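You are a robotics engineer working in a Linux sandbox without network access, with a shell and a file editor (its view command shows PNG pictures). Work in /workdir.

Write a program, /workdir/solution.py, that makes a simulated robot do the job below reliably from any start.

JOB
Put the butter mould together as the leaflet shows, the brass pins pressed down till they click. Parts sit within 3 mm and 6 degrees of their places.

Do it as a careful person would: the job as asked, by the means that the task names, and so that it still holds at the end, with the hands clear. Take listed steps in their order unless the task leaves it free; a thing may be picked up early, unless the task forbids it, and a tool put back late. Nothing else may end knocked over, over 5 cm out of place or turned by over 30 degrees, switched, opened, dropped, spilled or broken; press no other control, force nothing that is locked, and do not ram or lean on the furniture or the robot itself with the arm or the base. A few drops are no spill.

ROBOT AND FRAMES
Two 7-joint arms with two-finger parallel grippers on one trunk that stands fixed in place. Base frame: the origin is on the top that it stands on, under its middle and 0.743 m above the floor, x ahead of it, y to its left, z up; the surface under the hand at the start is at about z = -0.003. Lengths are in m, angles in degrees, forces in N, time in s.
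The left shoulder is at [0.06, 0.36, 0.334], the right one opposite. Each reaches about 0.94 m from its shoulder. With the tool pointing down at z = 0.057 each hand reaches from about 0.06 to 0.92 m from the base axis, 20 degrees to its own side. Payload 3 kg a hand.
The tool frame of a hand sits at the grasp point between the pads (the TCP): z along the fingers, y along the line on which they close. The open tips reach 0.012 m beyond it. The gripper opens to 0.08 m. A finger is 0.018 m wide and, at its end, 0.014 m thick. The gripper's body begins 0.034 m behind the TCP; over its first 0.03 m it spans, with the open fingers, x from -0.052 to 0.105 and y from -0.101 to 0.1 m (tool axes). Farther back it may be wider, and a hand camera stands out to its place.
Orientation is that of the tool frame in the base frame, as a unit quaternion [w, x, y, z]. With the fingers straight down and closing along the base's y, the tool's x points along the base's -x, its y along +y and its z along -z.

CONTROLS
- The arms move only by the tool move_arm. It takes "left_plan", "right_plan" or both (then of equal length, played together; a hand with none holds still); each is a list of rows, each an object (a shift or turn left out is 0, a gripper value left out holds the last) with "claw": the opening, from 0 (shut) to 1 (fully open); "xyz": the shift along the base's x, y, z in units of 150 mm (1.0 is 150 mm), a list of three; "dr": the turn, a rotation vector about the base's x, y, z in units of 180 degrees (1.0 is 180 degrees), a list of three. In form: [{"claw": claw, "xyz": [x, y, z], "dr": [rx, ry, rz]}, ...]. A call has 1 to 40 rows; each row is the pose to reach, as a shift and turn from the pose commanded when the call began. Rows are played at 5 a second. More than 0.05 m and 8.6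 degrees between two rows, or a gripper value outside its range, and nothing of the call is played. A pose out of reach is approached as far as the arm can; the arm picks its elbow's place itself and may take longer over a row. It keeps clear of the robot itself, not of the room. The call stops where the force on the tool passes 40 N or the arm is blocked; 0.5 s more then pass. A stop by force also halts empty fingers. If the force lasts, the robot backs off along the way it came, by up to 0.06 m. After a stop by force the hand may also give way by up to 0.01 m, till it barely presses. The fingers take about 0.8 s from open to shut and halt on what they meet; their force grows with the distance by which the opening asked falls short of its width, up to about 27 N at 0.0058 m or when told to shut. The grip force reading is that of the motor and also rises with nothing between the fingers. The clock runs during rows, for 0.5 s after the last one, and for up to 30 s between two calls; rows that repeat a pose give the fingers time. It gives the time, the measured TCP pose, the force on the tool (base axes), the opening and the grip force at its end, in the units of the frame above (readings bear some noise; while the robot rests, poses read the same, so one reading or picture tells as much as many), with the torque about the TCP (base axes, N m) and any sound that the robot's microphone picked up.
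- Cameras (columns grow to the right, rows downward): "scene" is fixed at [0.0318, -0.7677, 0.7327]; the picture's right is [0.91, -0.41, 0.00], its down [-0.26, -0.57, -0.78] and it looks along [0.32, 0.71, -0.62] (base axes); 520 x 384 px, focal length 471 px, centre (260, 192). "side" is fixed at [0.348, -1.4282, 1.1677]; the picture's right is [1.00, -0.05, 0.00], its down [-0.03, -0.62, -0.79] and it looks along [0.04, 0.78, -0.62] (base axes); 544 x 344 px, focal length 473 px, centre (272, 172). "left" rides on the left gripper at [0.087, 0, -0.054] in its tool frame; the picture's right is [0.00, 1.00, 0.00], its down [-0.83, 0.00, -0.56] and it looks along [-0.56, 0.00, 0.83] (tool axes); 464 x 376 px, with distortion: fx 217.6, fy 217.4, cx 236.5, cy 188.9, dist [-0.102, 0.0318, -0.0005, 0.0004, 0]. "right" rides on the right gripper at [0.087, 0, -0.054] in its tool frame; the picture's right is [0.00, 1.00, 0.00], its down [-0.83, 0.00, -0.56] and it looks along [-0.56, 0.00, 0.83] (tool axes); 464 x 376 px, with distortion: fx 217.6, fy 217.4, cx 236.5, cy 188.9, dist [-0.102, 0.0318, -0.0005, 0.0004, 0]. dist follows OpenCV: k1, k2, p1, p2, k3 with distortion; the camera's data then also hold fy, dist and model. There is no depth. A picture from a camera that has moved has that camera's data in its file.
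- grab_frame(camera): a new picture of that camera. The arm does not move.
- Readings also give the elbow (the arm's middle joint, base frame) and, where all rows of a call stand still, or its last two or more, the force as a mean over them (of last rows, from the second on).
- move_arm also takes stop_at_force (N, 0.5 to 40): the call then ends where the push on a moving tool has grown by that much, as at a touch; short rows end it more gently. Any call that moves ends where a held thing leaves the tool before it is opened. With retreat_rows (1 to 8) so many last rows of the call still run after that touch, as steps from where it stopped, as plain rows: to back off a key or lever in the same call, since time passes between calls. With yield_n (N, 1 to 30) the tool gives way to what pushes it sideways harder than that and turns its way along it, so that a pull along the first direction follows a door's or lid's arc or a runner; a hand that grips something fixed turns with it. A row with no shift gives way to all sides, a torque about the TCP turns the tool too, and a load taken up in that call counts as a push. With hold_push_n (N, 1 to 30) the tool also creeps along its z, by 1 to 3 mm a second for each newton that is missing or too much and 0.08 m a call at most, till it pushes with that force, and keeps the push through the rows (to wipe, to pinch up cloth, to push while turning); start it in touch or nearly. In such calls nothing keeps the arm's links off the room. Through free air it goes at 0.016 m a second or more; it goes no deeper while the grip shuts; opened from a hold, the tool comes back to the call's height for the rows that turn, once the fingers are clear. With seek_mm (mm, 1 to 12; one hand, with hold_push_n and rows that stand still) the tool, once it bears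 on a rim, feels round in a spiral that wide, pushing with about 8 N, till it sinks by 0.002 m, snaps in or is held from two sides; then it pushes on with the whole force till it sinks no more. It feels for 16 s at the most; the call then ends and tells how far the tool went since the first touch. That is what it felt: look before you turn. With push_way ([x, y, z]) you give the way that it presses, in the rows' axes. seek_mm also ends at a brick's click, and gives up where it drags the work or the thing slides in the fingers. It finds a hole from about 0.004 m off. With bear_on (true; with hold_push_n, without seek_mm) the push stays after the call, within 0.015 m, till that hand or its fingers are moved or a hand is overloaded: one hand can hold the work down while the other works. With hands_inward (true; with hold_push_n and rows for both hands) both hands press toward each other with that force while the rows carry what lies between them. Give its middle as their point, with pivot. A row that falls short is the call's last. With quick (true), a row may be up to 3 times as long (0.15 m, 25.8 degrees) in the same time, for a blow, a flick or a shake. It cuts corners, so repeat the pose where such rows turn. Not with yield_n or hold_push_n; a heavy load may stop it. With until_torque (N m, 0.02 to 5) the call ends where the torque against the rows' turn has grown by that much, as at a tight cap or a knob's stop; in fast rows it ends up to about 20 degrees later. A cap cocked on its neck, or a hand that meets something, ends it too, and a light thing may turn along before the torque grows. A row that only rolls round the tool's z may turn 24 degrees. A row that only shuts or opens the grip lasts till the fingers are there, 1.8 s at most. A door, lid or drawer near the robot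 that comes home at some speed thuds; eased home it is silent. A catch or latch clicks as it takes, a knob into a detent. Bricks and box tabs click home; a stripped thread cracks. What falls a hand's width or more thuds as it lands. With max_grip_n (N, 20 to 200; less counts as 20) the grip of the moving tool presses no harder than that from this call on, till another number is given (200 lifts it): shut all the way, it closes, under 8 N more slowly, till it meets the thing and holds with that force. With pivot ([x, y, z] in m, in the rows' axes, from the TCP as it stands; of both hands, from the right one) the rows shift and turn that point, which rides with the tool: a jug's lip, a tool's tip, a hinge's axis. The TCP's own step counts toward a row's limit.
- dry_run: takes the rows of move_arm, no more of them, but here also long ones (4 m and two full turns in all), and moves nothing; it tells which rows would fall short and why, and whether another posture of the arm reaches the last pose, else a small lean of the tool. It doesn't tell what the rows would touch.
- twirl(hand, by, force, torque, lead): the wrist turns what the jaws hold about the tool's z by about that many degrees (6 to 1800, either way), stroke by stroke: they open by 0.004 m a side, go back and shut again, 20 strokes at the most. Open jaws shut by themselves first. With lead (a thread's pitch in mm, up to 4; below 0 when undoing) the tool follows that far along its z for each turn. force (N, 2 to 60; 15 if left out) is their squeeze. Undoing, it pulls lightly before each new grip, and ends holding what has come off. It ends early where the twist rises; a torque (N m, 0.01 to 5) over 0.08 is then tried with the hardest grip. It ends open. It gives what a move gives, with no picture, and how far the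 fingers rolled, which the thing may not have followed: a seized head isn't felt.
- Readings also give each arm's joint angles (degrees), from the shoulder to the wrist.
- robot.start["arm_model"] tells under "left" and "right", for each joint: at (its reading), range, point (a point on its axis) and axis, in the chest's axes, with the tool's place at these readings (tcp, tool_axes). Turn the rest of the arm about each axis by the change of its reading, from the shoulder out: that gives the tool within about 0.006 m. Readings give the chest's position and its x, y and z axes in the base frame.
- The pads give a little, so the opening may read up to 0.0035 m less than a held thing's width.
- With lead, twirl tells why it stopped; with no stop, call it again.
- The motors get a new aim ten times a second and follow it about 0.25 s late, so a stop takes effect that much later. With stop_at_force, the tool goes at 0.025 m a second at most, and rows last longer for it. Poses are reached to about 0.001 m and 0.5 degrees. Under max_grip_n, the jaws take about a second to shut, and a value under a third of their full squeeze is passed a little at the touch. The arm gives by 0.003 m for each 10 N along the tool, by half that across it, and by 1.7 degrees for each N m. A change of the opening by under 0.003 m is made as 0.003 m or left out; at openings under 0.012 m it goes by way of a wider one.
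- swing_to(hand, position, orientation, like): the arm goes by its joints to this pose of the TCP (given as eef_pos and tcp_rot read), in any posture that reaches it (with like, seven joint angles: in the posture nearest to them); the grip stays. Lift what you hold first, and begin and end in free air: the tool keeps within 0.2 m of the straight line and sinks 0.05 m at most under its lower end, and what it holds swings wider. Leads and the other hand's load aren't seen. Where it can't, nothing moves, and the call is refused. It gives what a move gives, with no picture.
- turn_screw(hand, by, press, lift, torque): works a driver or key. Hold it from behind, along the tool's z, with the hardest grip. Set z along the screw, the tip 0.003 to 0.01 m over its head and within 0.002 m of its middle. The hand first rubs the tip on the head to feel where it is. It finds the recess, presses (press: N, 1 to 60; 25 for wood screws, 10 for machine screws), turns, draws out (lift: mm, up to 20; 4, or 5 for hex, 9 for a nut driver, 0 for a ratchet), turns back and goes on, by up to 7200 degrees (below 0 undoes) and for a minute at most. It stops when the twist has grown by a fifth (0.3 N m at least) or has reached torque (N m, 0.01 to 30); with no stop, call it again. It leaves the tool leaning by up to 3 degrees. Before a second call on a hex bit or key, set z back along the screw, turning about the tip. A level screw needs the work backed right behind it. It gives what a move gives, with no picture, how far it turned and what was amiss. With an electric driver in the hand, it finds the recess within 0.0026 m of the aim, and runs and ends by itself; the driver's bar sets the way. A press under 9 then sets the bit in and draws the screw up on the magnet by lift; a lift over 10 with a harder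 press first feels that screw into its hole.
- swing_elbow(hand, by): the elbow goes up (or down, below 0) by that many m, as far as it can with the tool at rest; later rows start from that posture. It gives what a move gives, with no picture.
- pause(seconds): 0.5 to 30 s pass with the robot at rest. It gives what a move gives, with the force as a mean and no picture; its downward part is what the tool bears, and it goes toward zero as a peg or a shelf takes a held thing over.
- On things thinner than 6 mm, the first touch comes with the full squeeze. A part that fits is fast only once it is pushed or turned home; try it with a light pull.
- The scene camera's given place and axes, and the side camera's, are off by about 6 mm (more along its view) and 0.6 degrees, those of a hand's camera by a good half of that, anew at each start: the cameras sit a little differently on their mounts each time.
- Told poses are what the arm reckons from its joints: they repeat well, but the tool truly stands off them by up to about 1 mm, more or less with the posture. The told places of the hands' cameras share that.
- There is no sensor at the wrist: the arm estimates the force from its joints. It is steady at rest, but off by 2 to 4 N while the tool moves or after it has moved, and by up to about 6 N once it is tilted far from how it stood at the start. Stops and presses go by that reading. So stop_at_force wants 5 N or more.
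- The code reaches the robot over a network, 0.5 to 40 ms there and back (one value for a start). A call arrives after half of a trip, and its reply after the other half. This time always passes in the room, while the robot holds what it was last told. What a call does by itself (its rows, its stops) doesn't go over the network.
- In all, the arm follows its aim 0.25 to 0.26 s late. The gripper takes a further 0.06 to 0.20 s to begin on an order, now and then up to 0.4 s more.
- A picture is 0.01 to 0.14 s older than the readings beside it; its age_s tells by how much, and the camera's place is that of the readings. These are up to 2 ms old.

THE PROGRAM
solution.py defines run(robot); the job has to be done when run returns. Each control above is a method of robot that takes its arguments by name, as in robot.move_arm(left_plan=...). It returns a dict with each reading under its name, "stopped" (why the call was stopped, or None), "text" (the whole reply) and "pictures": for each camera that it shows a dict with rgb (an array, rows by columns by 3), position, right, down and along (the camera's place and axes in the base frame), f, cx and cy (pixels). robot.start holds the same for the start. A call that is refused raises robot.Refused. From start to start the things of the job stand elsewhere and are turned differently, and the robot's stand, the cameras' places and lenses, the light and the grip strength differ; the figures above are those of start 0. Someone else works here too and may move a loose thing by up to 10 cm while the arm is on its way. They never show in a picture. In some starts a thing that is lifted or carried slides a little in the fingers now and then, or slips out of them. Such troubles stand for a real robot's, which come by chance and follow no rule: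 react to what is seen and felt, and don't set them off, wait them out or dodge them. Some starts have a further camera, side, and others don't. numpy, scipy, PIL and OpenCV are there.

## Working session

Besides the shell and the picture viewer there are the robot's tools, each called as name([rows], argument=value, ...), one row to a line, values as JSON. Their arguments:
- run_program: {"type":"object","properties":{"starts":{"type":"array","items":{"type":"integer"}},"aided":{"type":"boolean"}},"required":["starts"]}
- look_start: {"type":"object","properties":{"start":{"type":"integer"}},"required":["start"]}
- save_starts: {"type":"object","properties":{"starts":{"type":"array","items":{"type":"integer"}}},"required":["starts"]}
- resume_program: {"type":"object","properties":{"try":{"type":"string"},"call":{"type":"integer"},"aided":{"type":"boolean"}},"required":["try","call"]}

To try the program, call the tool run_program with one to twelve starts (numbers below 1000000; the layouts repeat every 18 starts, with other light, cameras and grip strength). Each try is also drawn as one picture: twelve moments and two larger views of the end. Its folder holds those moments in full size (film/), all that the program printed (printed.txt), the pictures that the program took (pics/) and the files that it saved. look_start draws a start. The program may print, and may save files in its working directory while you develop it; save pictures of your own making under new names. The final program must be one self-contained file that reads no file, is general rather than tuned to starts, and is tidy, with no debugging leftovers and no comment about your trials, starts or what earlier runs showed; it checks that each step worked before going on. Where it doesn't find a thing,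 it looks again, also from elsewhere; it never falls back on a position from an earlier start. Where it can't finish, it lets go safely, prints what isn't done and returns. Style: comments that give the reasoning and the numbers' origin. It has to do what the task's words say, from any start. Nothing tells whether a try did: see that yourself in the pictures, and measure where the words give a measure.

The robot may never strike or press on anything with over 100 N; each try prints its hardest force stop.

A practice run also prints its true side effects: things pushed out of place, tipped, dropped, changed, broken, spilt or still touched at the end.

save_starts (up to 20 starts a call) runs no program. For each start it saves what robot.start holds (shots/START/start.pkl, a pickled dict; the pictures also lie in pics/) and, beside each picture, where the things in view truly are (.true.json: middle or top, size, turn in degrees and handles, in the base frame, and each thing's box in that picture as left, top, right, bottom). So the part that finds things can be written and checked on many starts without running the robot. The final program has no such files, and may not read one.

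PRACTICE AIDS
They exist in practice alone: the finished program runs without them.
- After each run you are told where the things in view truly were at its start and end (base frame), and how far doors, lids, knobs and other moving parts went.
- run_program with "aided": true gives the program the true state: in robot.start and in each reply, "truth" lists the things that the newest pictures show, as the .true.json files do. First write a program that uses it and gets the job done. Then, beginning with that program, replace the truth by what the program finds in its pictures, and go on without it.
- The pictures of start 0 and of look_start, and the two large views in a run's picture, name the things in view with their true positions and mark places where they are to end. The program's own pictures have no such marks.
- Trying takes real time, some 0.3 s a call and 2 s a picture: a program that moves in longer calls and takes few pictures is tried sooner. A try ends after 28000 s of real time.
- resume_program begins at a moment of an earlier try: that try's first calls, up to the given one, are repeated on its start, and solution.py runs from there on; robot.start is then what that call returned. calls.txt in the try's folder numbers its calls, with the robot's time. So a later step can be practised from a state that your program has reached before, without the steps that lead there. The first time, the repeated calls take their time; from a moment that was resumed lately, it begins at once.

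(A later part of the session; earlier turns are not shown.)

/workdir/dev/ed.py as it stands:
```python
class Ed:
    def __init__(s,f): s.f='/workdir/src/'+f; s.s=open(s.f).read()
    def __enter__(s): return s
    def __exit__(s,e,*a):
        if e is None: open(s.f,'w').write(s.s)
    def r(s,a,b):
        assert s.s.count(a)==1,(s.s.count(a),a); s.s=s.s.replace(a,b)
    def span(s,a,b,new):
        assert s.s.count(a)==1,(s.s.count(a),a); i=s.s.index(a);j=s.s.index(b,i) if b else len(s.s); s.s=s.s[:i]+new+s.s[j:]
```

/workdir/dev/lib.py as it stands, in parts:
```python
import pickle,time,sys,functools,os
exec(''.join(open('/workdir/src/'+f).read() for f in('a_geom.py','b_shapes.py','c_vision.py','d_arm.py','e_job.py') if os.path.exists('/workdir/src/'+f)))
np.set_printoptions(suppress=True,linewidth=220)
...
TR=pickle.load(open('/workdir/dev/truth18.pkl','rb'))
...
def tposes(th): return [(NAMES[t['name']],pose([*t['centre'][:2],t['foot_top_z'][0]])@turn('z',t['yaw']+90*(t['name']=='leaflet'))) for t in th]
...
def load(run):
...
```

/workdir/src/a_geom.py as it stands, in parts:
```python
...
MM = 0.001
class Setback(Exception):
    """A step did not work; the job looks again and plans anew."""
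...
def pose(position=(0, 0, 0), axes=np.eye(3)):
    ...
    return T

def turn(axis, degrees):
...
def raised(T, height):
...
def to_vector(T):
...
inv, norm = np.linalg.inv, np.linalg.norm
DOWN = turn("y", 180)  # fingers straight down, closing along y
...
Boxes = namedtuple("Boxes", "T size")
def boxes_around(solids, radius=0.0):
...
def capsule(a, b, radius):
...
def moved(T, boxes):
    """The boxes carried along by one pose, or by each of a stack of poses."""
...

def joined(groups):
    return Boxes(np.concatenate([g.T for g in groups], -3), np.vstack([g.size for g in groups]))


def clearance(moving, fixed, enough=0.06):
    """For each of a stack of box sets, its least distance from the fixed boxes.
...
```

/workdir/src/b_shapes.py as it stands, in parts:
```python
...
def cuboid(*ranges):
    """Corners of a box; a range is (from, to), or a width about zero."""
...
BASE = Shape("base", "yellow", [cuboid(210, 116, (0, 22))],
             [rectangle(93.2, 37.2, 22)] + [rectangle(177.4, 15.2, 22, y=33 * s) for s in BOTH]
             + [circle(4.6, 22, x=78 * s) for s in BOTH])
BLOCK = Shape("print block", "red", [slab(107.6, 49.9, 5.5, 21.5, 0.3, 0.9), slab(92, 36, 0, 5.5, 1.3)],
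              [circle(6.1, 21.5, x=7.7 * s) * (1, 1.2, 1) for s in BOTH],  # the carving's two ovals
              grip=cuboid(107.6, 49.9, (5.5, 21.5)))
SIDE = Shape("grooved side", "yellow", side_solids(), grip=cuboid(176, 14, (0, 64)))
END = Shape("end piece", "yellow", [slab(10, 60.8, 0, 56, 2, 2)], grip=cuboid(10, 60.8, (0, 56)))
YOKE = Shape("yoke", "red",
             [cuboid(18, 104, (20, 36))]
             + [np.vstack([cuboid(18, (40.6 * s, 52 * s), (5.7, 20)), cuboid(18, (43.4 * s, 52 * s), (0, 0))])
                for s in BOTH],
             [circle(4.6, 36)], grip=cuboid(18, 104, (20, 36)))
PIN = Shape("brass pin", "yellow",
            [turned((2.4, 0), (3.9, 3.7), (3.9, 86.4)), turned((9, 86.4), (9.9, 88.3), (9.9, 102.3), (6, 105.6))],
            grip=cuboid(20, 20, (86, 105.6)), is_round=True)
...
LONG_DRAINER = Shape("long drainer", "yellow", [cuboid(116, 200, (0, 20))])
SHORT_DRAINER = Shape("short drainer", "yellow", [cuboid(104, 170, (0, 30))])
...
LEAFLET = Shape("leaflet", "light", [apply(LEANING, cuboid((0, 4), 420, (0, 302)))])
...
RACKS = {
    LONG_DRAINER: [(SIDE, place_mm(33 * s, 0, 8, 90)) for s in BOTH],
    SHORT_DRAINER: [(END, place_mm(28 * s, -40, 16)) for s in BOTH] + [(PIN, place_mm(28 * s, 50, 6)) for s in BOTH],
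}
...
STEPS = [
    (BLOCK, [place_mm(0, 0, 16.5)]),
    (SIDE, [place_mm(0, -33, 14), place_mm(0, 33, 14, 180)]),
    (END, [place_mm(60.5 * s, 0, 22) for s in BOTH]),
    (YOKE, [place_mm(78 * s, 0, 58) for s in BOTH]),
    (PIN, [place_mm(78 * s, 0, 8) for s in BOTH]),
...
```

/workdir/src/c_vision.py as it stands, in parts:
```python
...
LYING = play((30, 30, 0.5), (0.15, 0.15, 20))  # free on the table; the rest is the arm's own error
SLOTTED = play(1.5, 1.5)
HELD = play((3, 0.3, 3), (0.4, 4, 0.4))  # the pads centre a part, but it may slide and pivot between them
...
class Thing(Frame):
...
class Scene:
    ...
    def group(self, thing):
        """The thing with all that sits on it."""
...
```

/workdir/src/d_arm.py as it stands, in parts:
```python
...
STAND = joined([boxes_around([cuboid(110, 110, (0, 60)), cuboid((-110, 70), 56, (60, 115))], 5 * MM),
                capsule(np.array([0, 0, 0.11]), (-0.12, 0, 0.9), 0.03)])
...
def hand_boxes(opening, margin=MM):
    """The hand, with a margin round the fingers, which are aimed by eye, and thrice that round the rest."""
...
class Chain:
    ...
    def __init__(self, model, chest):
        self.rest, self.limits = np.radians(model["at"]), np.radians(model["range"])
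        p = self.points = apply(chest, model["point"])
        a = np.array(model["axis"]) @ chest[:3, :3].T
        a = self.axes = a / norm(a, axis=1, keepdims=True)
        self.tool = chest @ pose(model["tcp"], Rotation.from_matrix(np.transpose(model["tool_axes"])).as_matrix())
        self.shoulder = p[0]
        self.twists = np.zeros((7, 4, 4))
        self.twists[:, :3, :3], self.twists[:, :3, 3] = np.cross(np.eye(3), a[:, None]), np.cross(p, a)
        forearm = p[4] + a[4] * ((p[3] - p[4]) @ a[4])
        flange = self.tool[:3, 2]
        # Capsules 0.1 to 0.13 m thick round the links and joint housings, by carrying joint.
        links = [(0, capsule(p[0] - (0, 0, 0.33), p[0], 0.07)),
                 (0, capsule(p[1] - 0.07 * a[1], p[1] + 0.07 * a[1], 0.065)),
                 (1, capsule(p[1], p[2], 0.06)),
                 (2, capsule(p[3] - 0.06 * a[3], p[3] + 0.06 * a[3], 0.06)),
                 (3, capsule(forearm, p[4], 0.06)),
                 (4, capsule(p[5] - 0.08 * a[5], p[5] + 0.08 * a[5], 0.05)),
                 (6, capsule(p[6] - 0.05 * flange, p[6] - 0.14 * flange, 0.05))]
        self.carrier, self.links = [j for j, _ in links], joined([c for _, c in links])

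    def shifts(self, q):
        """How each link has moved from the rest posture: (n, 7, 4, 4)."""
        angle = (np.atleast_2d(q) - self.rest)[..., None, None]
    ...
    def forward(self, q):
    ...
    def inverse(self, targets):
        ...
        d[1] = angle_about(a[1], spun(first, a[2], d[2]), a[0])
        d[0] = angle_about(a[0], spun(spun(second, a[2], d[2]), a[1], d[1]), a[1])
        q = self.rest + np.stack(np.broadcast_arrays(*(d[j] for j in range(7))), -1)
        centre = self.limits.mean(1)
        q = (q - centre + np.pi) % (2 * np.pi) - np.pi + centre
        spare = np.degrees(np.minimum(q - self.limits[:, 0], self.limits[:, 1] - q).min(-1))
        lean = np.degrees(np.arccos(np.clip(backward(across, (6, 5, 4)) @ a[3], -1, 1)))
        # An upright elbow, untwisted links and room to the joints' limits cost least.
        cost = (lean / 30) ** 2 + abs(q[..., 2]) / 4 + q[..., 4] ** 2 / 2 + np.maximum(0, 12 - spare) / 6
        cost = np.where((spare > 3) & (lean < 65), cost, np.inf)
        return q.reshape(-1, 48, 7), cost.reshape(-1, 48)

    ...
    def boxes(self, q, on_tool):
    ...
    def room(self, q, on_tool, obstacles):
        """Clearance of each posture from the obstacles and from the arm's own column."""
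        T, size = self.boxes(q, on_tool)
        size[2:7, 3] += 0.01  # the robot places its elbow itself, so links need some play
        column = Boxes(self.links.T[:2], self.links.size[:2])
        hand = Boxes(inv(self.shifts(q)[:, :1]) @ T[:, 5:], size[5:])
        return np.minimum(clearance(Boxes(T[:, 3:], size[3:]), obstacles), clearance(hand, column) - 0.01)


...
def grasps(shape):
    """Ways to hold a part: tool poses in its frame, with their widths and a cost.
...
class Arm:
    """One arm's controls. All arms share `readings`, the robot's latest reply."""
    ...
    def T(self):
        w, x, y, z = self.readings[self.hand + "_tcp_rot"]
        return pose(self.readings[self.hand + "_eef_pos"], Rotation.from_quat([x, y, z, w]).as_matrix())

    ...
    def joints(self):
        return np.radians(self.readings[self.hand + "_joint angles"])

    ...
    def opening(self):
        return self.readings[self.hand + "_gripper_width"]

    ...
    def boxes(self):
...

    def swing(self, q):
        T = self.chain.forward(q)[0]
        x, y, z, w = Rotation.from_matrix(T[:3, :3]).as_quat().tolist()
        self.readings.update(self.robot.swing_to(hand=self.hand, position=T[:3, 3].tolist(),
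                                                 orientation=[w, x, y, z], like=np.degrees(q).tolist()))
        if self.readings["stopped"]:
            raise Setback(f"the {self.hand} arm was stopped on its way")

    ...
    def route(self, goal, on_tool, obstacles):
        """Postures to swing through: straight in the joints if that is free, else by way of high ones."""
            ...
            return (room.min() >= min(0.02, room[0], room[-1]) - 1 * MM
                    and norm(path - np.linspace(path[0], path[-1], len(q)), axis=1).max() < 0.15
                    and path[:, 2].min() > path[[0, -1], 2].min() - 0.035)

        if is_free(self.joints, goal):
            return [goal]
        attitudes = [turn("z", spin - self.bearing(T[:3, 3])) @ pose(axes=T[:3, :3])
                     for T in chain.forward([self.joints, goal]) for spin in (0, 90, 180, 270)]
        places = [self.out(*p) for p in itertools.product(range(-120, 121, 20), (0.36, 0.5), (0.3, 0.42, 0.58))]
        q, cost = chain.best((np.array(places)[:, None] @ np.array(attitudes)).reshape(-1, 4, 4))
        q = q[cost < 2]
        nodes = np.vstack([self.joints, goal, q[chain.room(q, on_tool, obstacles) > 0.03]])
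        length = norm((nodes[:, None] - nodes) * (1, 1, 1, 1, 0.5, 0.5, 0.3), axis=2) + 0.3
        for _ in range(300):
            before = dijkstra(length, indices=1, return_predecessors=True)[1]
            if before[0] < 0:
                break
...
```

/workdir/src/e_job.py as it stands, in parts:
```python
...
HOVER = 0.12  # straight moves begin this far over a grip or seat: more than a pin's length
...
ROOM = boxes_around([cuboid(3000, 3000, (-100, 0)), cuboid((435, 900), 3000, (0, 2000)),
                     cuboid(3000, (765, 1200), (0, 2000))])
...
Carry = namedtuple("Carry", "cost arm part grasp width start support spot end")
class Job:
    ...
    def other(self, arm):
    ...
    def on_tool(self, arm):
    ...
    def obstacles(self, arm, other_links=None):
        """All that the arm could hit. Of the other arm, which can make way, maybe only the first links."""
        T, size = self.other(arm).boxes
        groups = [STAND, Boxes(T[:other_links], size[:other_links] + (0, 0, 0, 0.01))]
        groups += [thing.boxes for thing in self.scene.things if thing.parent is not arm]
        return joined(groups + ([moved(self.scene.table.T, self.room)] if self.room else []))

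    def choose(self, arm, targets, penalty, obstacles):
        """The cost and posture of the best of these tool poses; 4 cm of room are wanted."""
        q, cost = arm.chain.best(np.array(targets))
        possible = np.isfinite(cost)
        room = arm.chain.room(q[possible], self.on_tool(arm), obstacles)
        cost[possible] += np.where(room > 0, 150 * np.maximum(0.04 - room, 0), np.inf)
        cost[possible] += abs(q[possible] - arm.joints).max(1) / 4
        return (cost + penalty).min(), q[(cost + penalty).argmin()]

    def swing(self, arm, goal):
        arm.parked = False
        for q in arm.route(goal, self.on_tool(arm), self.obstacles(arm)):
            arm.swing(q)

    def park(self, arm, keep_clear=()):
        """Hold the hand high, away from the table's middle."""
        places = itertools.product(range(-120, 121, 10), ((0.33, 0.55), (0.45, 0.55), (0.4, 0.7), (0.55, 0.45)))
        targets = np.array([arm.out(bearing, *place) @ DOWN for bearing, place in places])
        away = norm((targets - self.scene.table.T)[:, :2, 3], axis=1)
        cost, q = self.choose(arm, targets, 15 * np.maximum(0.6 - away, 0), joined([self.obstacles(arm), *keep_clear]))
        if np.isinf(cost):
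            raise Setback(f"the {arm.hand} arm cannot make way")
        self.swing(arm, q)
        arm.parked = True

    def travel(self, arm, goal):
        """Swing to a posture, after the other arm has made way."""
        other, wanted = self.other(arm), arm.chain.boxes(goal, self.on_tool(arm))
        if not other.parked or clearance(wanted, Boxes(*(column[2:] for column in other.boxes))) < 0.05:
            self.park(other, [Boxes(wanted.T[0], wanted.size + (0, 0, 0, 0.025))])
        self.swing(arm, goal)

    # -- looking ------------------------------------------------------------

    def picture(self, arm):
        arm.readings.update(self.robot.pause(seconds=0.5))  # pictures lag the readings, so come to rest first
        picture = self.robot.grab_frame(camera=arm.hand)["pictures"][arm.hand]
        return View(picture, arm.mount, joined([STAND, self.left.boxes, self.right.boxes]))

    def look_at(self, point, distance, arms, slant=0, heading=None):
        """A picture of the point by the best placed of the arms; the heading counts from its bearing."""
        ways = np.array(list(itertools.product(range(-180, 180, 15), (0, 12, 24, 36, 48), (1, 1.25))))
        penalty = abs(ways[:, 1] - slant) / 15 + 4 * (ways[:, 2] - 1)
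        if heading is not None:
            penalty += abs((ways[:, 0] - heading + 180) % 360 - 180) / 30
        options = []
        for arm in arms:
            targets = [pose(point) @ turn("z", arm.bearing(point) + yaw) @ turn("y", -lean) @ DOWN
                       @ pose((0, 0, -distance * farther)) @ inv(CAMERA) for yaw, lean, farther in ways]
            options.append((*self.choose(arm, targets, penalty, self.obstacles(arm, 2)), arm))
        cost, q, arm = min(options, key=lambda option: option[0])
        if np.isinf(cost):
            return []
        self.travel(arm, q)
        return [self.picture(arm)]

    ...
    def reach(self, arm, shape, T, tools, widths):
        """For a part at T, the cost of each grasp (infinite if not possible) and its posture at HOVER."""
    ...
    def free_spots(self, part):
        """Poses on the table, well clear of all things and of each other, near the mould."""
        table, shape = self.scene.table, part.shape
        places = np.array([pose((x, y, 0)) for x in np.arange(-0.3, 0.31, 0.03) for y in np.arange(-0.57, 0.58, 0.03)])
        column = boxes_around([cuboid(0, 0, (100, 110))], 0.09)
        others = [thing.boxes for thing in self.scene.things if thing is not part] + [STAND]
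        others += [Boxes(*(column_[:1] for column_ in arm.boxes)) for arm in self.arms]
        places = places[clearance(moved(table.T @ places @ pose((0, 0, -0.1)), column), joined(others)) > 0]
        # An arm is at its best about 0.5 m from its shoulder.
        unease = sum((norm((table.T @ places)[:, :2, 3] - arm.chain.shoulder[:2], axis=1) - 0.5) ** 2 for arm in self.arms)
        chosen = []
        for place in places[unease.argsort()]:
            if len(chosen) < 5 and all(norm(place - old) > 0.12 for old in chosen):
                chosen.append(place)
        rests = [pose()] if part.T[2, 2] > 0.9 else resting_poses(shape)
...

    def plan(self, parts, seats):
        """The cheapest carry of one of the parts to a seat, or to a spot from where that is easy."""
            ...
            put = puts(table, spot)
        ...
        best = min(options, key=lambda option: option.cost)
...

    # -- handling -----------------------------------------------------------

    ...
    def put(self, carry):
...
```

```bash
cd /workdir/dev && cat > g3.py <<'EOF'
from lib import *
E=pickle.load(open('guardE.pkl','rb'))
rd,out=pickle.load(open('../runs/012_start0/guard.pkl','rb'));L,R=[Arm(None,h,rd) for h in('left','right')]
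print(np.degrees(R.chain.limits).round().tolist()); print(R.chain.points.round(3).tolist(),R.chain.axes.round(2).tolist())
hb=hand_boxes(.08,0)
for kind,why,q,T in E:
    B=R.chain.boxes(q,hb)
    own=Boxes(B.T[0],B.size)
    f=lambda col:min((clearance(Boxes(B.T[:,k:k+1],B.size[k:k+1]),Boxes(col.T[j:j+1],col.size[j:j+1]),1.)[0].round(3),k,j) for k in range(4,len(B.size)) for j in (0,1,2))
    best=f(L.boxes if kind=='other' else own)
    if best[1:]==(4,2) and np.random.rand()<.2 or best[0]>.045:
        fore=min((clearance(Boxes(B.T[:,k:k+1],B.size[k:k+1]),Boxes(own.T[j:j+1],own.size[j:j+1]),1.)[0].round(3),k,j) for k in range(7,len(B.size)) for j in (4,5))
        print(kind,why[-5:],*best,np.degrees(q).round().astype(int),*fore)
print([ (t['name'],{k:v for k,v in t.items() if k not in('name','centre','box')}) for t in TR[0] if 'short' in t['name']] if isinstance(TR[0],list) else TR[0].keys())
EOF
python g3.py; cat feas.py | head -30
```

```text
[[-164.0, 164.0], [-99.0, 99.0], [-164.0, 164.0], [6.0, 174.0], [-164.0, 164.0], [-33.0, 179.0], [-209.0, 119.0]]
[[0.06, -0.36, 0.334], [0.06, -0.36, 0.334], [0.091, -0.356, 0.648], [0.171, -0.337, 0.64], [0.503, -0.258, 0.446], [0.503, -0.258, 0.446], [0.588, -0.237, 0.339]] [[0.0, 0.0, 1.0], [-0.14, 0.99, 0.0], [0.1, 0.01, 1.0], [-0.23, 0.97, 0.01], [0.72, 0.17, -0.67], [-0.23, 0.97, -0.0], [-0.0, -0.0, -1.0]]
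stand  body 0.042 4 2 [ 85  -9   0 160   0  29 -28] 0.027 17 4
stand  body 0.04 4 2 [ 87   0   0 152   0  28 -28] 0.027 17 4
stand  body 0.043 4 2 [ 85 -15   0 168   0  27  87] 0.047 14 4
other  body 0.12 14 1 [  28   20   38  124  -21   49 -194] 0.06 14 4
other  body 0.091 17 1 [ -13   11   86  148  -21   32 -189] 0.06 14 4
stand  body 0.041 4 2 [ 145  -31  -74  162 -131   26  111] 0.047 14 4
other r arm 0.062 14 1 [  34   34   40   99  -25   57 -206] 0.057 14 4
stand  body 0.043 4 2 [ 69  12  -1 169 -41   0  42] 0.032 17 5
own  body 0.041 4 2 [-11 -23  82 154 140 -25 -67] 0.041 17 5
other  body 0.163 14 0 [126  19 -39 160  -6  -3  61] 0.037 17 5
other r arm 0.047 14 1 [  28   27   46  107  -23   56 -199] 0.059 14 4
other  body 0.051 14 1 [   9   19   65  120  -22   54 -193] 0.06 14 4
stand  body 0.039 4 2 [ 89  -2   0 150   0  32 -53] 0.034 17 5
other  body 0.084 16 1 [ 134  -18  -61  140  -20   50 -188] 0.06 14 4
stand  body 0.043 4 2 [ 86   9   0 167   0   4 -19] 0.024 17 4
stand  body 0.027 4 2 [120  56 -55 126  -4  32 112] 0.047 14 4
stand  body 0.041 4 2 [  32  -37   54  162 -133   -5 -188] 0.06 14 4
stand  body 0.044 4 2 [125 -50 -46 169 -41  58  34] 0.03 17 4
stand  body 0.039 4 2 [144  15 -55 148 -25  23 107] 0.047 14 4
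stand  body 0.04 4 2 [   8   10   67  152  -21   26 -195] 0.059 14 4
stand  body 0.041 4 2 [  63  -33    2  161    0   58 -188] 0.06 14 4
other r arm 0.069 14 1 [  29   26   42  114  -23   49 -204] 0.057 14 4
other  body 0.152 6 1 [  36   21   28  136  -21   27 -185] 0.061 14 4
other r arm 0.064 5 1 [  45   49   28   88  -27   50 -206] 0.057 14 4
other  body 0.061 5 1 [ 147   44  -59  131  155   25 -118] 0.047 14 4
other  body 0.07 17 1 [ -15   12   90  146  -21   36 -192] 0.06 14 4
other  body 0.139 17 1 [  73   -6    0  158    0   28 -198] 0.059 14 4
other  body 0.168 5 1 [  63   22   -2  136    0   24 -197] 0.059 14 4
other  body 0.137 5 1 [  52   30    9  123   -3   14 -192] 0.06 14 4
other r arm 0.053 14 1 [  41   25   29  124   -9    9 -196] 0.059 14 4
other  body 0.15 14 1 [  15   20   46  124  -21   47 -190] 0.06 14 4
other r arm 0.06 16 0 [  32   51   44  106  -50   45 -192] 0.06 14 4
other  body 0.099 16 0 [  62   24   13  143  -21   13 -186] 0.061 14 4
other  body 0.105 16 1 [ 121  -20  -43  155  -20   42 -194] 0.059 14 4
other  body 0.069 14 1 [  16    9   51  130   -3   29 -196] 0.059 14 4
other  body 0.053 5 1 [  42   53   37   90  -50   71 -203] 0.057 14 5
other r arm 0.083 5 1 [  40   34   28  106  -23   48 -197] 0.059 14 4
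other  body 0.184 5 1 [  15   29   44  142 -153   30  -39] 0.032 17 5
other  body 0.079 5 1 [  24   52   58   92  -62  106 -198] 0.059 14 4
other  body 0.195 5 1 [  62   11    0  147    0   22 -195] 0.059 14 4
other  body 0.114 6 1 [  30    7   41  143  -18   46 -198] 0.059 14 4
other  body 0.171 5 1 [  60   12   13  152 -155   14 -200] 0.058 14 4
other  body 0.08 14 1 [ 35 -27  51 156 -47  31 108] 0.047 14 4
other  body 0.238 5 1 [ 127   17  -44  157  156   42 -160] 0.058 14 4
other  body 0.13 17 1 [ 114  -21  -38  160  -21   39 -192] 0.06 14 4
other r arm 0.08 15 0 [ 62  25  19 142  -9 -17 -11] 0.022 17 4
[('short drainer', {'size': [0.104, 0.17, 0.03], 'yaw': -104.0, 'tilt': 0, 'foot_top_z': [-0.003, 0.027]})]
import pickle,time,sys,functools
exec(''.join(open('/workdir/src/'+f).read() for f in('a_geom.py','b_shapes.py','d_arm.py')))
grasps=functools.cache(grasps)
np.set_printoptions(suppress=True,linewidth=220)
NAMES={'butter mould base':BASE,'carved print block':BLOCK,'grooved side':SIDE,'end piece':END,'wooden yoke':YOKE,'brass pin':PIN,'butter presser':PRESSER,'long drainer':LONG_DRAINER,'short drainer':SHORT_DRAINER,'leaflet':LEAFLET}
st=pickle.load(open('/workdir/shots/0/start.pkl','rb'))
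ch={h:Chain(st['arm_model'][h],pose(st['chest position'],np.array(st['chest axes']).T)) for h in('left','right')}
TR=pickle.load(open('/workdir/dev/truth18.pkl','rb'))
LE=np.array([0,25,-25])
def cost(c,shape,P,obs):
    G,w,gc=grasps(shape);T=P@G;out=np.full(len(G),np.inf)
    for ww in np.unique(w.round(4)):
        hb=hand_boxes(ww+.016)
        i=np.flatnonzero((w.round(4)==ww)&(T[:,2,2]<.1)&(abs(T[:,2,1])<.5))
        if len(i):i=i[clearance(moved(T[i],hb),obs,.001)>0]
        if not len(i):continue
        H=np.array([pose((0,0,z)) for z in(0,.06,.13)])
        q,cs=c.inverse((H[None]@T[i][:,None]).reshape(-1,4,4));q=q.reshape(len(i),3,48,7);cs=cs.reshape(len(i),3,48).max(1)
        for _ in range(4):
            j=cs.argmin(1);k=np.flatnonzero(np.isfinite(cs.min(1))&~np.isfinite(out[i]))
            if not len(k):break
            ok=(c.room(q[k,:,j[k]].reshape(-1,7),hb,obs)>0).reshape(-1,3).all(1)
            out[i[k[ok]]]=cs[k,j[k]][ok];cs[k,j[k]]=np.inf
    return out
for s,th in list(TR.items())[int(sys.argv[1])::2]:
    t0=time.time()
    B=[(NAMES[t['name']],pose([*t['centre'][:2],t['foot_top_z'][0]])@turn('z',t['yaw']+90*(t['name']=='leaflet')),False) for t in th]
    L=[T for k,T,_ in B if k is LEAFLET][0];base=[T for k,T,_ in B if k is BASE][0]
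    room=[moved(L,boxes_around([cuboid(3000,3000,(-100,0)),cuboid((130,500),3000,(0,2000)),cuboid(3000,(770,1200),(0,2000))])),boxes_around([cuboid(110,110,(0,60)),cuboid((-110,70),56,(60,115))],.005),capsule(np.array([0,0,.11]),(-.12,0,.9),.03)]
    line=f'{s:2d} '
```

```bash
cd /workdir/dev && cp -r ../src ../src_v1 && cat > e1.py <<'EOF'
from ed import Ed
with Ed('d_arm.py') as e:
    e.r('''        links = [(0, capsule(p[0] - (0, 0, 0.33), p[0], 0.07)),''','''        links = [(0, capsule(p[0] - (0, 0, 0.33), p[0], 0.06)),''')
    e.r('''joined([c for _, c in links])
''','''joined([c for _, c in links])
        # The arm's fixed foot is 0.14 m high and wide, and longer to the rear.
        self.foot = moved(pose(p[0] * (1, 1, 0)), boxes_around([cuboid((-90, 0), 6, (0, 100))], 0.07))
''')
    e.r("q[..., 4] ** 2 / 2 +","q[..., 4] ** 2 +")
    e.r("clearance(hand, column) - 0.01)","clearance(hand, column) - 0.005)")
with Ed('a_geom.py') as e:
    e.r('''def joined(groups):''','''def grown(boxes, margin):
    return Boxes(boxes.T, boxes.size + (0, 0, 0, margin))


def some(boxes, start, stop=None):
    return Boxes(boxes.T[..., start:stop, :, :], boxes.size[start:stop])


def joined(groups):''')
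with Ed('e_job.py') as e:
    e.r('''        T, size = self.other(arm).boxes
        groups = [STAND, Boxes(T[:other_links], size[:other_links] + (0, 0, 0, 0.01))]
''','''        # The robot's own guard keeps a hand 1 cm off the other arm and nearly 3 cm off the feet.
        groups = [STAND, grown(some(self.other(arm).boxes, 0, other_links), 0.008)]
        groups += [grown(each.chain.foot, 0.027) for each in self.arms]
''')
    e.s=e.s.replace('self.obstacles(arm, 2)','self.obstacles(arm, 1)')
    e.span('    def choose(','    def swing(','''    def rate(self, arm, targets, obstacles):
        """Postures for these tool poses, and their costs; 4 cm of room are wanted."""
        q, cost = arm.chain.best(np.array(targets))
        possible = np.isfinite(cost)
        room = arm.chain.room(q[possible], self.on_tool(arm), obstacles)
        cost[possible] += np.where(room > 0, 150 * np.maximum(0.04 - room, 0), np.inf)
        cost[possible] += abs(q[possible] - arm.joints).max(1) / 4
        return np.nan_to_num(q), cost

''')
    e.span('    def swing(','    # -- looking','''    def swing(self, arm, goal):
        arm.parked = False
        for q in arm.route(goal, self.on_tool(arm), self.obstacles(arm)):
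            arm.swing(q)

    def park(self, arm, keep_clear):
        """Hold the hand high, away from the table's middle, with the shoulder turned off these boxes."""
        places = itertools.product(range(-150, 151, 10), ((0.33, 0.55), (0.45, 0.55), (0.4, 0.7), (0.55, 0.45)))
        targets = np.array([arm.out(bearing, *place) @ DOWN for bearing, place in places])
        q, cost = self.rate(arm, targets, joined([self.obstacles(arm), grown(keep_clear, 0.025)]))
        cost += 15 * np.maximum(0.6 - norm((targets - self.scene.table.T)[:, :2, 3], axis=1), 0)
        cost -= 300 * clearance(some(arm.chain.boxes(q, self.on_tool(arm)), 1, 3), keep_clear)
        if np.isinf(cost.min()):
            raise Setback(f"the {arm.hand} arm cannot make way")
        self.swing(arm, q[cost.argmin()])
        arm.parked = True

    def travel(self, arm, goal):
        """Swing to a posture, after the other arm has made way for that and for going down from there."""
        other, (T, size) = self.other(arm), arm.chain.boxes(goal, self.on_tool(arm))
        wanted = joined([Boxes(raised(T[0], -depth), size) for depth in (0, HOVER)])
        if not other.parked or clearance(moved(pose()[None], some(other.boxes, 1)), wanted)[0] < 0.04:
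            self.park(other, wanted)
        self.swing(arm, goal)

''')
EOF
python e1.py && cat > sim.py <<'EOF'
from lib import *
import lib,copy
ST=pickle.load(open('/workdir/shots/0/start.pkl','rb'));ST.pop('pictures')
class Kin(Fake):
    def swing_to(s,hand,position,orientation,like):
        s.n+=1;return {hand+'_eef_pos':position,hand+'_tcp_rot':orientation,hand+'_joint angles':like,'stopped':None}
def layout(i,k):
    tp=tposes(TR[i]);lf=lambda tp:[T for s,T in tp if s is LEAFLET][0];D=lf(tposes(TR[k]))@inv(lf(tp));tp=[(s,D@T) for s,T in tp]
    if not any(s is LONG_DRAINER for s,T in tp):
        a,b=[T for s,T in tp if s is SIDE];tp.append((LONG_DRAINER,pose((a+b)[:3,3]/2-(0,0,.008),a[:3,:3])@turn('z',90)))
    r=Kin(ST);r.n=0;j=Job(r);sc=j.scene;sc.table.rest=lf(tp)@pose((-.305,.005,0));j.room=ROOM
    sc.table.rest[2,3]=[T for s,T in tp if s is BASE][0][2,3]
    for s,T in tp:
        if s in(SIDE,END,PIN):continue
        t=Thing(s,sc.table,inv(sc.table.T)@T,LYING);sc.things+=[t]+[Thing(p,t,sl,SLOTTED) for p,sl in RACKS.get(s,())]
        t.home=t.T
        if s is BASE:j.base=t
    feet=joined([some(STAND,0,1)]+[grown(a.chain.foot,.005) for a in j.arms])
    if i!=k and min(clearance(moved(t.T[None],t.shape.boxes),feet)[0] for t in sc.things)<0:return None
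    for a in j.arms:a.swing(a.chain.best(np.array([a.out(-20*np.sign(a.chain.shoulder[1]),.4,.45)@DOWN]))[0][0])
    return j
def play_through(j):
    line=''
    for shape,seats in STEPS:
        seats=list(seats);line+=' '+shape.name.split()[-1][:2]+':';n=0
        while seats:
            parts=[t for t in j.scene.things if t.shape is shape and t not in j.seated];n+=1
            try:
                if n>6:raise Setback
                c=j.plan(parts,seats)
            except Setback:
                tools,w,_=grasps(shape);ok=lambda Ts:''.join(a.hand[0] for a in j.arms if any(np.isfinite(j.reach(a,shape,T,tools,w)[0].min()) for T in Ts))
                line+='XXX(%s>%s) '%(ok([parts[0].T]),ok([j.base.T@seats[0]]));parts[0].put(j.base,seats.pop(0),SLOTTED);j.seated.append(parts[0]);continue
            line+='%s%.0f'%(c.arm.hand[0],c.cost)
            try:j.travel(c.arm,c.start)
            except Setback as e:line+='!T'+str(e)[:7]
            c.part.put(c.arm,inv(c.grasp),HELD);c.arm.readings[c.arm.hand+'_gripper_width']=c.width
            try:j.travel(c.arm,c.end)
            except Setback as e:line+='!P'+str(e)[:7]
            c.part.put(c.support,c.spot,SLOTTED)
            if c.support is j.base:j.seated.append(c.part);seats=[s for s in seats if norm((s-c.spot)[:3,3])>.01];line+=' '
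            else:line+='>'
    return line
if __name__=='__main__':
    keys=list(TR);par=int(sys.argv[1])
    pairs=[(i,i) for i in keys] if len(sys.argv)<3 else [tuple(np.random.default_rng(n).choice(keys,2,replace=False)) for n in range(int(sys.argv[2]))]
    for i,k in pairs[par::2]:
        j=layout(i,k);t0=time.time()
        if j:print('%2d/%2d'%(i,k),play_through(j),'sw',j.robot.n,'%.0fs'%(time.time()-t0),flush=True)
EOF
export OMP_NUM_THREADS=1; (python sim.py 0 > s0.txt 2>&1 & python sim.py 1 > s1.txt 2>&1; wait); cat s0.txt s1.txt | sort -n
```

```text
                               ~~~~~~~~~~~~^^^
    c=j.plan(parts,seats)
    if j:print('%2d/%2d'%(i,k),play_through(j),'sw',j.robot.n,'%.0fs'%(time.time()-t0),flush=True)
  File "/workdir/dev/sim.py", line 30, in play_through
  File "/workdir/dev/sim.py", line 49, in <module>
  File "<string>", line 1153, in plan
 0/ 0  bl:l0  si:l1 r1  pi:r1 l1  yo:l0 r2!Tno free!Pno free  pi:l0 l0  pr:l0  sw 27 35s
IndexError: list index out of range
Traceback (most recent call last):
10/10  bl:r0  si:r0 l5!Tno free!Pno free  pi:l4!Tno free!Pno free l7!Tno free!Pno free>r0  yo:r0 r0  pi:l2!Tno free!Pno free l2!Tno free!Pno free  pr:r0  sw 23 87s
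12/12  bl:r1!Tno free!Pno free  si:r0!Tno free!Pno free r1!Tno free!Pno free  pi:l7!Pno free>l0!Tno free XXX(>lr)  yo:r0!Tno free!Pno free r1!Tno free!Pno free  pi:r0!Tno free!Pno free r1!Tno free  pr:l0  sw 15 87s
14/14  bl:l0  si:l0 l1  pi:l0 l3  yo:l3 r3!Tno free!Pno free  pi:l0 l1  pr:r2!Tno free!Pno free  sw 26 19s
16/16  bl:r0  si:r2 l8>r1!Tno free  pi:l5 l9>r0!Tno free  yo:r0 l3  pi:l1 l1  pr:r0  sw 53 68s
23/23  bl:r0  si:l2!Tno free!Pno free l2!Tno free!Pno free  pi:l1!Tno free!Pno free l6!Tno free!Pno free>r0  yo:r0 r0  pi:l0!Tno free!Pno free l2!Tno free!Pno free  pr:r0  sw 14 104s
```

```bash
cd /workdir/dev && cat > t5.py <<'EOF'
from sim import *
R0=Arm.route
def route(s,goal,tool,obs):
    try:return R0(s,goal,tool,obs)
    except Setback:
        print(s.hand,np.degrees(s.joints).round(),s.T[:3,3].round(2),'->',np.degrees(goal).round(),s.chain.forward(goal)[0,:3,3].round(2),s.chain.room(np.array([s.joints,goal]),tool,obs).round(3),'other',np.degrees(j.other(s).joints).round(),j.other(s).T[:3,3].round(2));return [goal]
Arm.route=route
for i in map(int,sys.argv[1:]):
    j=layout(i,i);print(i,play_through(j))
EOF
export OMP_NUM_THREADS=1; (python t5.py 0 1 2 14 > s0.txt 2>&1 & python t5.py 3 12 > s1.txt 2>&1; wait); cat s0.txt s1.txt
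```

```text
left [ 61.   4.  -0. 134.   0.  42. -18.] [ 0.3  -0.09  0.21] -> [140.  -2.   0. 104.   0.  78.   0.] [-0.36  0.01  0.45] [0.055 0.055] other [-30.  -2.   0. 104.   0.  78.  -0.] [ 0.54 -0.64  0.45]
left [140.  -2.   0. 104.   0.  78.   0.] [-0.36  0.01  0.45] -> [  4. -14.   0. 152.   0.  42. -10.] [0.47 0.33 0.22] [0.055 0.055] other [-100.  -38.    0.  122.    0.   96.   -0.] [ 0.   -0.69  0.55]
0  bl:l0  si:l1 r1  pi:r1 l1  yo:l0 r2  pi:l0 l0  pr:l0 
left [ 20. -29.   0. 130.   0.  79.   0.] [0.44 0.22 0.45] -> [140.  -2.   0. 104.   0.  78.   0.] [-0.36  0.01  0.45] [0.004 0.055] other [ 20. -29.   0. 130.   0.  79.  -0.] [ 0.44 -0.22  0.45]
left [140.  -2.   0. 104.   0.  78.   0.] [-0.36  0.01  0.45] -> [ 59.  -6.   0. 152.   0.  34.  91.] [ 0.28 -0.    0.18] [0.055 0.055] other [-50.  -2.   0. 104.   0.  78.  -0.] [ 0.41 -0.78  0.45]
1  bl:r2  si:l0 l0  pi:r1 XXX(>lr)  yo:r0 l2  pi:r0 l2  pr:l0 
left [-60. -38.   0. 122.   0.  96.   0.] [0.23 0.65 0.55] -> [-150.  -18.    0.  106.    0.   92.    0.] [-0.33  0.58  0.55] [0.046 0.041] other [  48.   -2.   -0.  147.   -0.   35. -173.] [ 0.36 -0.03  0.18]
left [-150.  -18.    0.  106.    0.   92.    0.] [-0.33  0.58  0.55] -> [53. 51. -0. 67.  0. 61. 55.] [ 0.51 -0.25  0.15] [0.041 0.055] other [-30. -18.   0. 106.   0.  92.  -0.] [ 0.45 -0.59  0.55]
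2  bl:l3  si:r0 r0  pi:r0 r0  yo:l0 r0  pi:r0 l0  pr:l0 
left [ 82.  16.  -6. 119.  17.  35. -49.] [ 0.19 -0.25  0.21] -> [140.  -2.   0. 104.   0.  78.   0.] [-0.36  0.01  0.45] [0.055 0.016] other [-130.   -2.    0.  104.    0.   78.   -0.] [-0.29 -0.78  0.45]
left [140.  -2.   0. 104.   0.  78.   0.] [-0.36  0.01  0.45] -> [ 42. -11.   0. 149.   0.  43. -19.] [0.38 0.07 0.23] [0.016 0.012] other [-70.  -2.   0. 104.   0.  78.  -0.] [ 0.25 -0.88  0.45]
left [ 79.  23.   0. 103.   0.  54. -34.] [ 0.18 -0.27  0.23] -> [140.  -2.   0. 104.   0.  78.   0.] [-0.36  0.01  0.45] [0.008 0.016] other [-120.   -2.    0.  104.    0.   78.   -0.] [-0.22 -0.84  0.45]
14  bl:l0  si:l0 l1  pi:l0 l3  yo:l3 r3  pi:l0 l1  pr:r2 
left [ 51.  15.   0. 127.  -0.  39. -46.] [ 0.4  -0.07  0.16] -> [140.  -2.   0. 104.   0.  78.   0.] [-0.36  0.01  0.45] [0.055 0.055] other [ -0.  -2.   0. 104.   0.  78.  -0.] [ 0.61 -0.36  0.45]
left [140.  -2.   0. 104.   0.  78.   0.] [-0.36  0.01  0.45] -> [-150.  -18.    0.  106.    0.   92.    0.] [-0.33  0.58  0.55] [0.055 0.055] other [ 40.   2.  -0. 147.   0.  31. -43.] [ 0.4  -0.07  0.15]
right [ 74.  27.  -0. 100.   0.  52.  47.] [0.24 0.28 0.2 ] -> [140. -38.   0. 122.   0.  96.  -0.] [-0.19 -0.15  0.55] [0.014 0.049] other [-150.  -18.    0.  106.    0.   92.    0.] [-0.33  0.58  0.55]
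left [ 60.  -7. -46. 150.   7.  96.  10.] [0.25 0.28 0.21] -> [150. -14.   0.  77.   0. 117.   0.] [-0.29  0.16  0.7 ] [0.055 0.054] other [140. -38.   0. 122.   0.  96.  -0.] [-0.19 -0.15  0.55]
right [140. -38.   0. 122.   0.  96.  -0.] [-0.19 -0.15  0.55] -> [ 55.  40.  -0.  83.   0.  57. -18.] [0.47 0.23 0.18] [0.049 0.055] other [150. -14.   0.  77.   0. 117.   0.] [-0.29  0.16  0.7 ]
left [150. -14.   0.  77.   0. 117.   0.] [-0.29  0.16  0.7 ] -> [-110.  -18.    0.  106.    0.   92.    0.] [-0.09  0.78  0.55] [0.054 0.055] other [ 55.  40.  -0.  83.   0.  57. -18.] [0.47 0.23 0.18]
3  bl:r0  si:r2 l2  pi:l1 l6>r0  yo:r0 l1  pi:l1 l2  pr:r0 
left [ 20. -29.   0. 130.   0.  79.   0.] [0.44 0.22 0.45] -> [140.  -2.   0. 104.   0.  78.   0.] [-0.36  0.01  0.45] [0.036 0.055] other [ 20. -29.   0. 130.   0.  79.  -0.] [ 0.44 -0.22  0.45]
left [140.  -2.   0. 104.   0.  78.   0.] [-0.36  0.01  0.45] -> [ 22.   5.  20. 149.   2.  90.   3.] [0.21 0.21 0.17] [0.055 0.051] other [-30.  -2.   0. 104.   0.  78.  -0.] [ 0.54 -0.64  0.45]
left [ 22.   5.  20. 149.   2.  90.   3.] [0.21 0.21 0.17] -> [139.  28.  -4. 115. -10.  99.  -9.] [-0.18  0.07  0.15] [0.055 0.042] other [-30.  -2.   0. 104.   0.  78.  -0.] [ 0.54 -0.64  0.45]
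left [129. -10.   0. 161.   0.  29.  71.] [-0.17  0.07  0.16] -> [ 52.  -1.   0. 145.   0.  35.  -5.] [0.34 0.   0.18] [0.002 0.055] other [-30.  -2.   0. 104.   0.  78.  -0.] [ 0.54 -0.64  0.45]
left [ 52.  -1.   0. 145.   0.  35.  -5.] [0.34 0.   0.18] -> [140.  -2.   0. 104.   0.  78.   0.] [-0.36  0.01  0.45] [0.055 0.055] other [-30.  -2.   0. 104.   0.  78.  -0.] [ 0.54 -0.64  0.45]
left [140.  -2.   0. 104.   0.  78.   0.] [-0.36  0.01  0.45] -> [ 50. -14.   0.  77.   0. 117.   0.] [0.32 0.05 0.7 ] [0.055 0.055] other [ 60. -27.   0. 167.   0.  40. -63.] [ 0.23 -0.07  0.21]
12  bl:r1  si:r0 r1  pi:l7>l0 XXX(>lr)  yo:r0 r1  pi:r0 r1  pr:l0 
```

```bash
cd /workdir/dev && cat > e2.py <<'EOF'
from ed import Ed
with Ed('d_arm.py') as e:
    e.r("range(-120, 121, 20), (0.36","range(-140, 141, 20), (0.36")
with Ed('e_job.py') as e:
    e.span('        places = itertools.product(range(-150','        if np.isinf(cost.min())','''        outward = np.sign(arm.chain.shoulder[1])
        places = itertools.product(range(-70, 141, 10), ((0.33, 0.55), (0.45, 0.55), (0.3, 0.75), (0.55, 0.45)))
        targets = np.array([arm.out(bearing * outward, *place) @ DOWN for bearing, place in places])
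        q, cost = self.rate(arm, targets, joined([self.obstacles(arm), grown(keep_clear, 0.025)]))
        cost += 15 * np.maximum(0.5 - norm((targets - self.scene.table.T)[:, :2, 3], axis=1), 0) + abs(q[:, 0]) / 2
        cost -= 300 * clearance(some(arm.chain.boxes(q, self.on_tool(arm)), 1, 3), keep_clear, 0.04)
''')
    e.r("wanted)[0] < 0.04","wanted)[0] < 0.03")
    e.r("others += [Boxes(*(column_[:1] for column_ in arm.boxes)) for arm in self.arms]","others += [arm.chain.foot for arm in self.arms]\n        places = places[(table.T @ places)[:, 0, 3] > 0.15]")
    e.r('''    # -- handling ---''','''    def plan_shift(self, support, place):
        """A drag of a drainer or the mould, by a part in its slots, that gives a hand more room over a place on it.

        It stays within 4 cm and 24 degrees of where it was found: the job allows 5 cm and 30.
        """
        table, members = self.scene.table, self.scene.group(support)
        shifts = [np.zeros(3)] + [turn("z", a)[:3, 0] * r for a in range(0, 360, 20) for r in (0.02, 0.04)]
        spots = np.array([pose(shift) @ support.home @ turn("z", a) for shift in shifts for a in range(-24, 25, 12)])
        others = joined([t.boxes for t in self.scene.things if t not in members] + [STAND] + [a.chain.foot for a in self.arms])
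        gaps = clearance(moved(table.T @ np.r_[spots, [support.local]], support.shape.boxes), others)
        spots = spots[gaps[:-1] >= min(6 * MM, gaps[-1])]
        hands = [moved(table.T @ spots @ place @ turn("z", a) @ DOWN, hand_boxes(0.03)) for a in (0, 180)]
        room = np.max([clearance(hand, joined([others, moved(table.T, ROOM)]), 0.2) for hand in hands], 0)
        for spot in spots[np.argsort(-room)[:12]]:
            options = []
            for part, arm in itertools.product([t for t in members if t.shape in (SIDE, END, BLOCK, PIN)], self.arms):
                tools, widths, costs = grasps(part.shape)
                take, starts = self.reach(arm, part.shape, part.T, tools, widths)
                before = (support.rest, support.offset)
                support.put(table, spot, LYING)
                put, ends = self.reach(arm, part.shape, part.T, tools, widths)
                support.rest, support.offset = before
                total = costs + take + put + 3 * part.shape.is_round + np.where(abs(starts - ends).max(1) < 1, 0, np.inf)
                k = total.argmin()
                options.append(Carry(total[k], arm, part, tools[k], widths[k], starts[k], support, spot, ends[k]))
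            best = min(options, key=lambda option: option.cost, default=None)
            if best and np.isfinite(best.cost):
                return best
        raise Setback(f"the {support.shape.name} cannot be shifted")

    # -- handling ---''')
EOF
python e2.py && python - <<'EOF'
s=open('sim.py').read()
a=s.index("                line+='XXX(");b=s.index("            line+='%s%.0f'")
s=s[:a]+'''                A,B=ok([parts[0].T]),ok([j.base.T@seats[0]]);sup=j.base if A else parts[0].parent
                if sup is not j.scene.table and not hasattr(sup,'shifted'):
                    try:
                        pl=seats[0] if A else parts[0].rest;sup.shifted=1
                        c=j.plan_shift(sup,pl@pose((0,0,shape.grip[:,2].max()-.012))@turn('z',90*(shape in(END,YOKE))));d=to_vector(inv(sup.local)@c.spot)*U;sup.put(j.scene.table,c.spot,LYING)
                        line+='[%s %s%.0f %s %.0f/%.0f]'%(sup.shape.name[:2],c.arm.hand[0],c.cost,c.part.shape.name[:2],norm(d[:2]),d[5]);continue
                    except Setback:line+='[noshift]'
                line+='XXX(%s>%s) '%(A,B);parts[0].put(j.base,seats.pop(0),SLOTTED);j.seated.append(parts[0]);continue
'''+s[b:]
s=s.replace("    if not any(s is LONG_DRAINER","    if sum(s is YOKE for s,T in tp)<2 or not any(s is BLOCK for s,T in tp):print('missing',i)\n    if not any(s is LONG_DRAINER")
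s=s.replace("            try:\n                if n>6","            if not parts:break\n            try:\n                if n>6")
open('sim.py','w').write(s)
EOF
export OMP_NUM_THREADS=1; (python sim.py 0 > s0.txt 2>&1 & python sim.py 1 > s1.txt 2>&1; wait); cat s0.txt s1.txt | sort -n
```

```text
 0/ 0  bl:l0  si:l1 r1  pi:r1 l1  yo:l0 r2  pi:l0 l0  pr:l0  sw 31 23s
 1/ 1  bl:r2  si:l0 l0  pi:r1 [noshift]XXX(>lr)  yo:r0 l2  pi:r0!Tno free l2  pr:l0  sw 35 41s
 2/ 2  bl:l3  si:r0 r0  pi:r0 r0  yo:l0 r0  pi:r0 l0  pr:l0  sw 29 23s
 3/ 3  bl:r0  si:r2 l2  pi:l1 l6>r0  yo:r0 l1  pi:l1 l2  pr:r0  sw 43 27s
 4/ 4  bl:r0  si:l0 l2  pi:l0 l2  yo:r0 l0  pi:l0 l1  pr:r0  sw 30 23s
 6/ 6  bl:l1  si:l0 l0  pi:l4 r7!Tno free!Pno free>l2  yo:l0 r4  pi:l1 l2  pr:l0  sw 38 35s
 8/ 8  bl:l0  si:l0 l0  pi:r1 [noshift]XXX(>l)  yo:l0 r5>l0  pi:r0 l2  pr:l0  sw 37 37s
 9/ 9  bl:l0  si:l0 l0  pi:l0 l1  yo:l2 r4  pi:l0 l0  pr:l0  sw 36 23s
10/10  bl:r0  si:r0 l5  pi:l4 l7>r0  yo:r0 r0  pi:l2 l2  pr:r0  sw 46 24s
11/11  bl:l2  si:l0 l0  pi:l2 [noshift]XXX(lr>)  yo:r3 r5  pi:l0 l1  pr:l3  sw 34 50s
12/12  bl:r1  si:r0 r1  pi:l8>l0 [sh r3 br 85/8]r1  yo:r0 r1  pi:r0 r1  pr:l0  sw 37 50s
13/13  bl:r0  si:r0 l2  pi:l1 l4  yo:r0 r2  pi:l1 l2  pr:r0  sw 32 22s
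14/14  bl:l0  si:l0 l1  pi:l0 l3  yo:l3 r3  pi:l0 l1  pr:r2  sw 37 17s
15/15  bl:l1  si:l0 l0  pi:r0 l0  yo:r1 r5  pi:r0 l0  pr:r0  sw 30 21s
16/16  bl:r0  si:r2 l8>r1  pi:l5 l9>r0  yo:r0 l3  pi:l1 l1  pr:r0  sw 53 47s
17/17  bl:r0  si:l2 l8>r0  pi:l3 l11>r4  yo:r0 r4  pi:l1 l2  pr:r0  sw 43 41s
23/23  bl:r0  si:l2 l2  pi:l1 l6>r0  yo:r0 r0  pi:l0 l2  pr:r0  sw 37 24s
25/25  bl:l0  si:l0 l6  pi: yo:r3 r5  pi: pr:l1  sw 29 8s
```

```bash
cd /workdir/dev && python - <<'EOF'
s=open('sim.py').read()
s=s.replace("t.home=t.T","t.home=t.local")
s=s.replace("    r=Kin(ST)","""    if not any(s is SHORT_DRAINER for s,T in tp):
        a=np.mean([T[:3,3] for s,T in tp if s is END],0);b=np.mean([T[:3,3] for s,T in tp if s is PIN],0);c=a+(b-a)*4/9;c[2]=a[2]-.016
        tp.append((SHORT_DRAINER,pose(c)@turn('z',np.degrees(np.arctan2(*(b-a)[1::-1]))-90)))
    r=Kin(ST)""")
open('sim.py','w').write(s)
EOF
export OMP_NUM_THREADS=1; (python t5.py 1 8 25 > s0.txt 2>&1 & python t5.py 11 12 6 > s1.txt 2>&1; wait); cat s0.txt s1.txt
```

```text
1  bl:r2  si:l0 l0  pi:r1 [sh r3 br 40/-24]r7>l1  yo:r0 l2  pi:r0 l2  pr:l0 
8  bl:l0  si:l0 l0  pi:r1 [sh r3 br 40/24]l5  yo:l0 r5>l0  pi:r0 l2  pr:l0 
25  bl:l0  si:l0 l6  pi:l3 r8>l2  yo:r3 r5  pi:r1 l5  pr:l1 
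11  bl:l2  si:l0 l0  pi:l2 [ba l0 en 40/-24]l3  yo:r1 r4  pi:l0 l1  pr:r2 
12  bl:r1  si:r0 r1  pi:l8>l0 [sh r3 br 40/24]r2  yo:r0 r1  pi:r0 r1  pr:l0 
right [-110.  -18.    0.  106.    0.   92.   -0.] [-0.09 -0.78  0.55] -> [ 77.  14.  -0. 126.   0.  40.  70.] [0.18 0.18 0.17] [0.055 0.042] other [ 30.  -2.   0. 104.   0.  78.   0.] [0.54 0.08 0.45]
right [ 57.  25.  -0. 111.   0.  44. -46.] [0.4  0.16 0.16] -> [-50.  -2.   0. 104.   0.  78.  -0.] [ 0.41 -0.78  0.45] [0.042 0.055] other [ 30.  -2.   0. 104.   0.  78.   0.] [0.54 0.08 0.45]
6  bl:l1  si:l0 l0  pi:l4 r7>l2  yo:l0 r4  pi:l1 l2  pr:l0 
```

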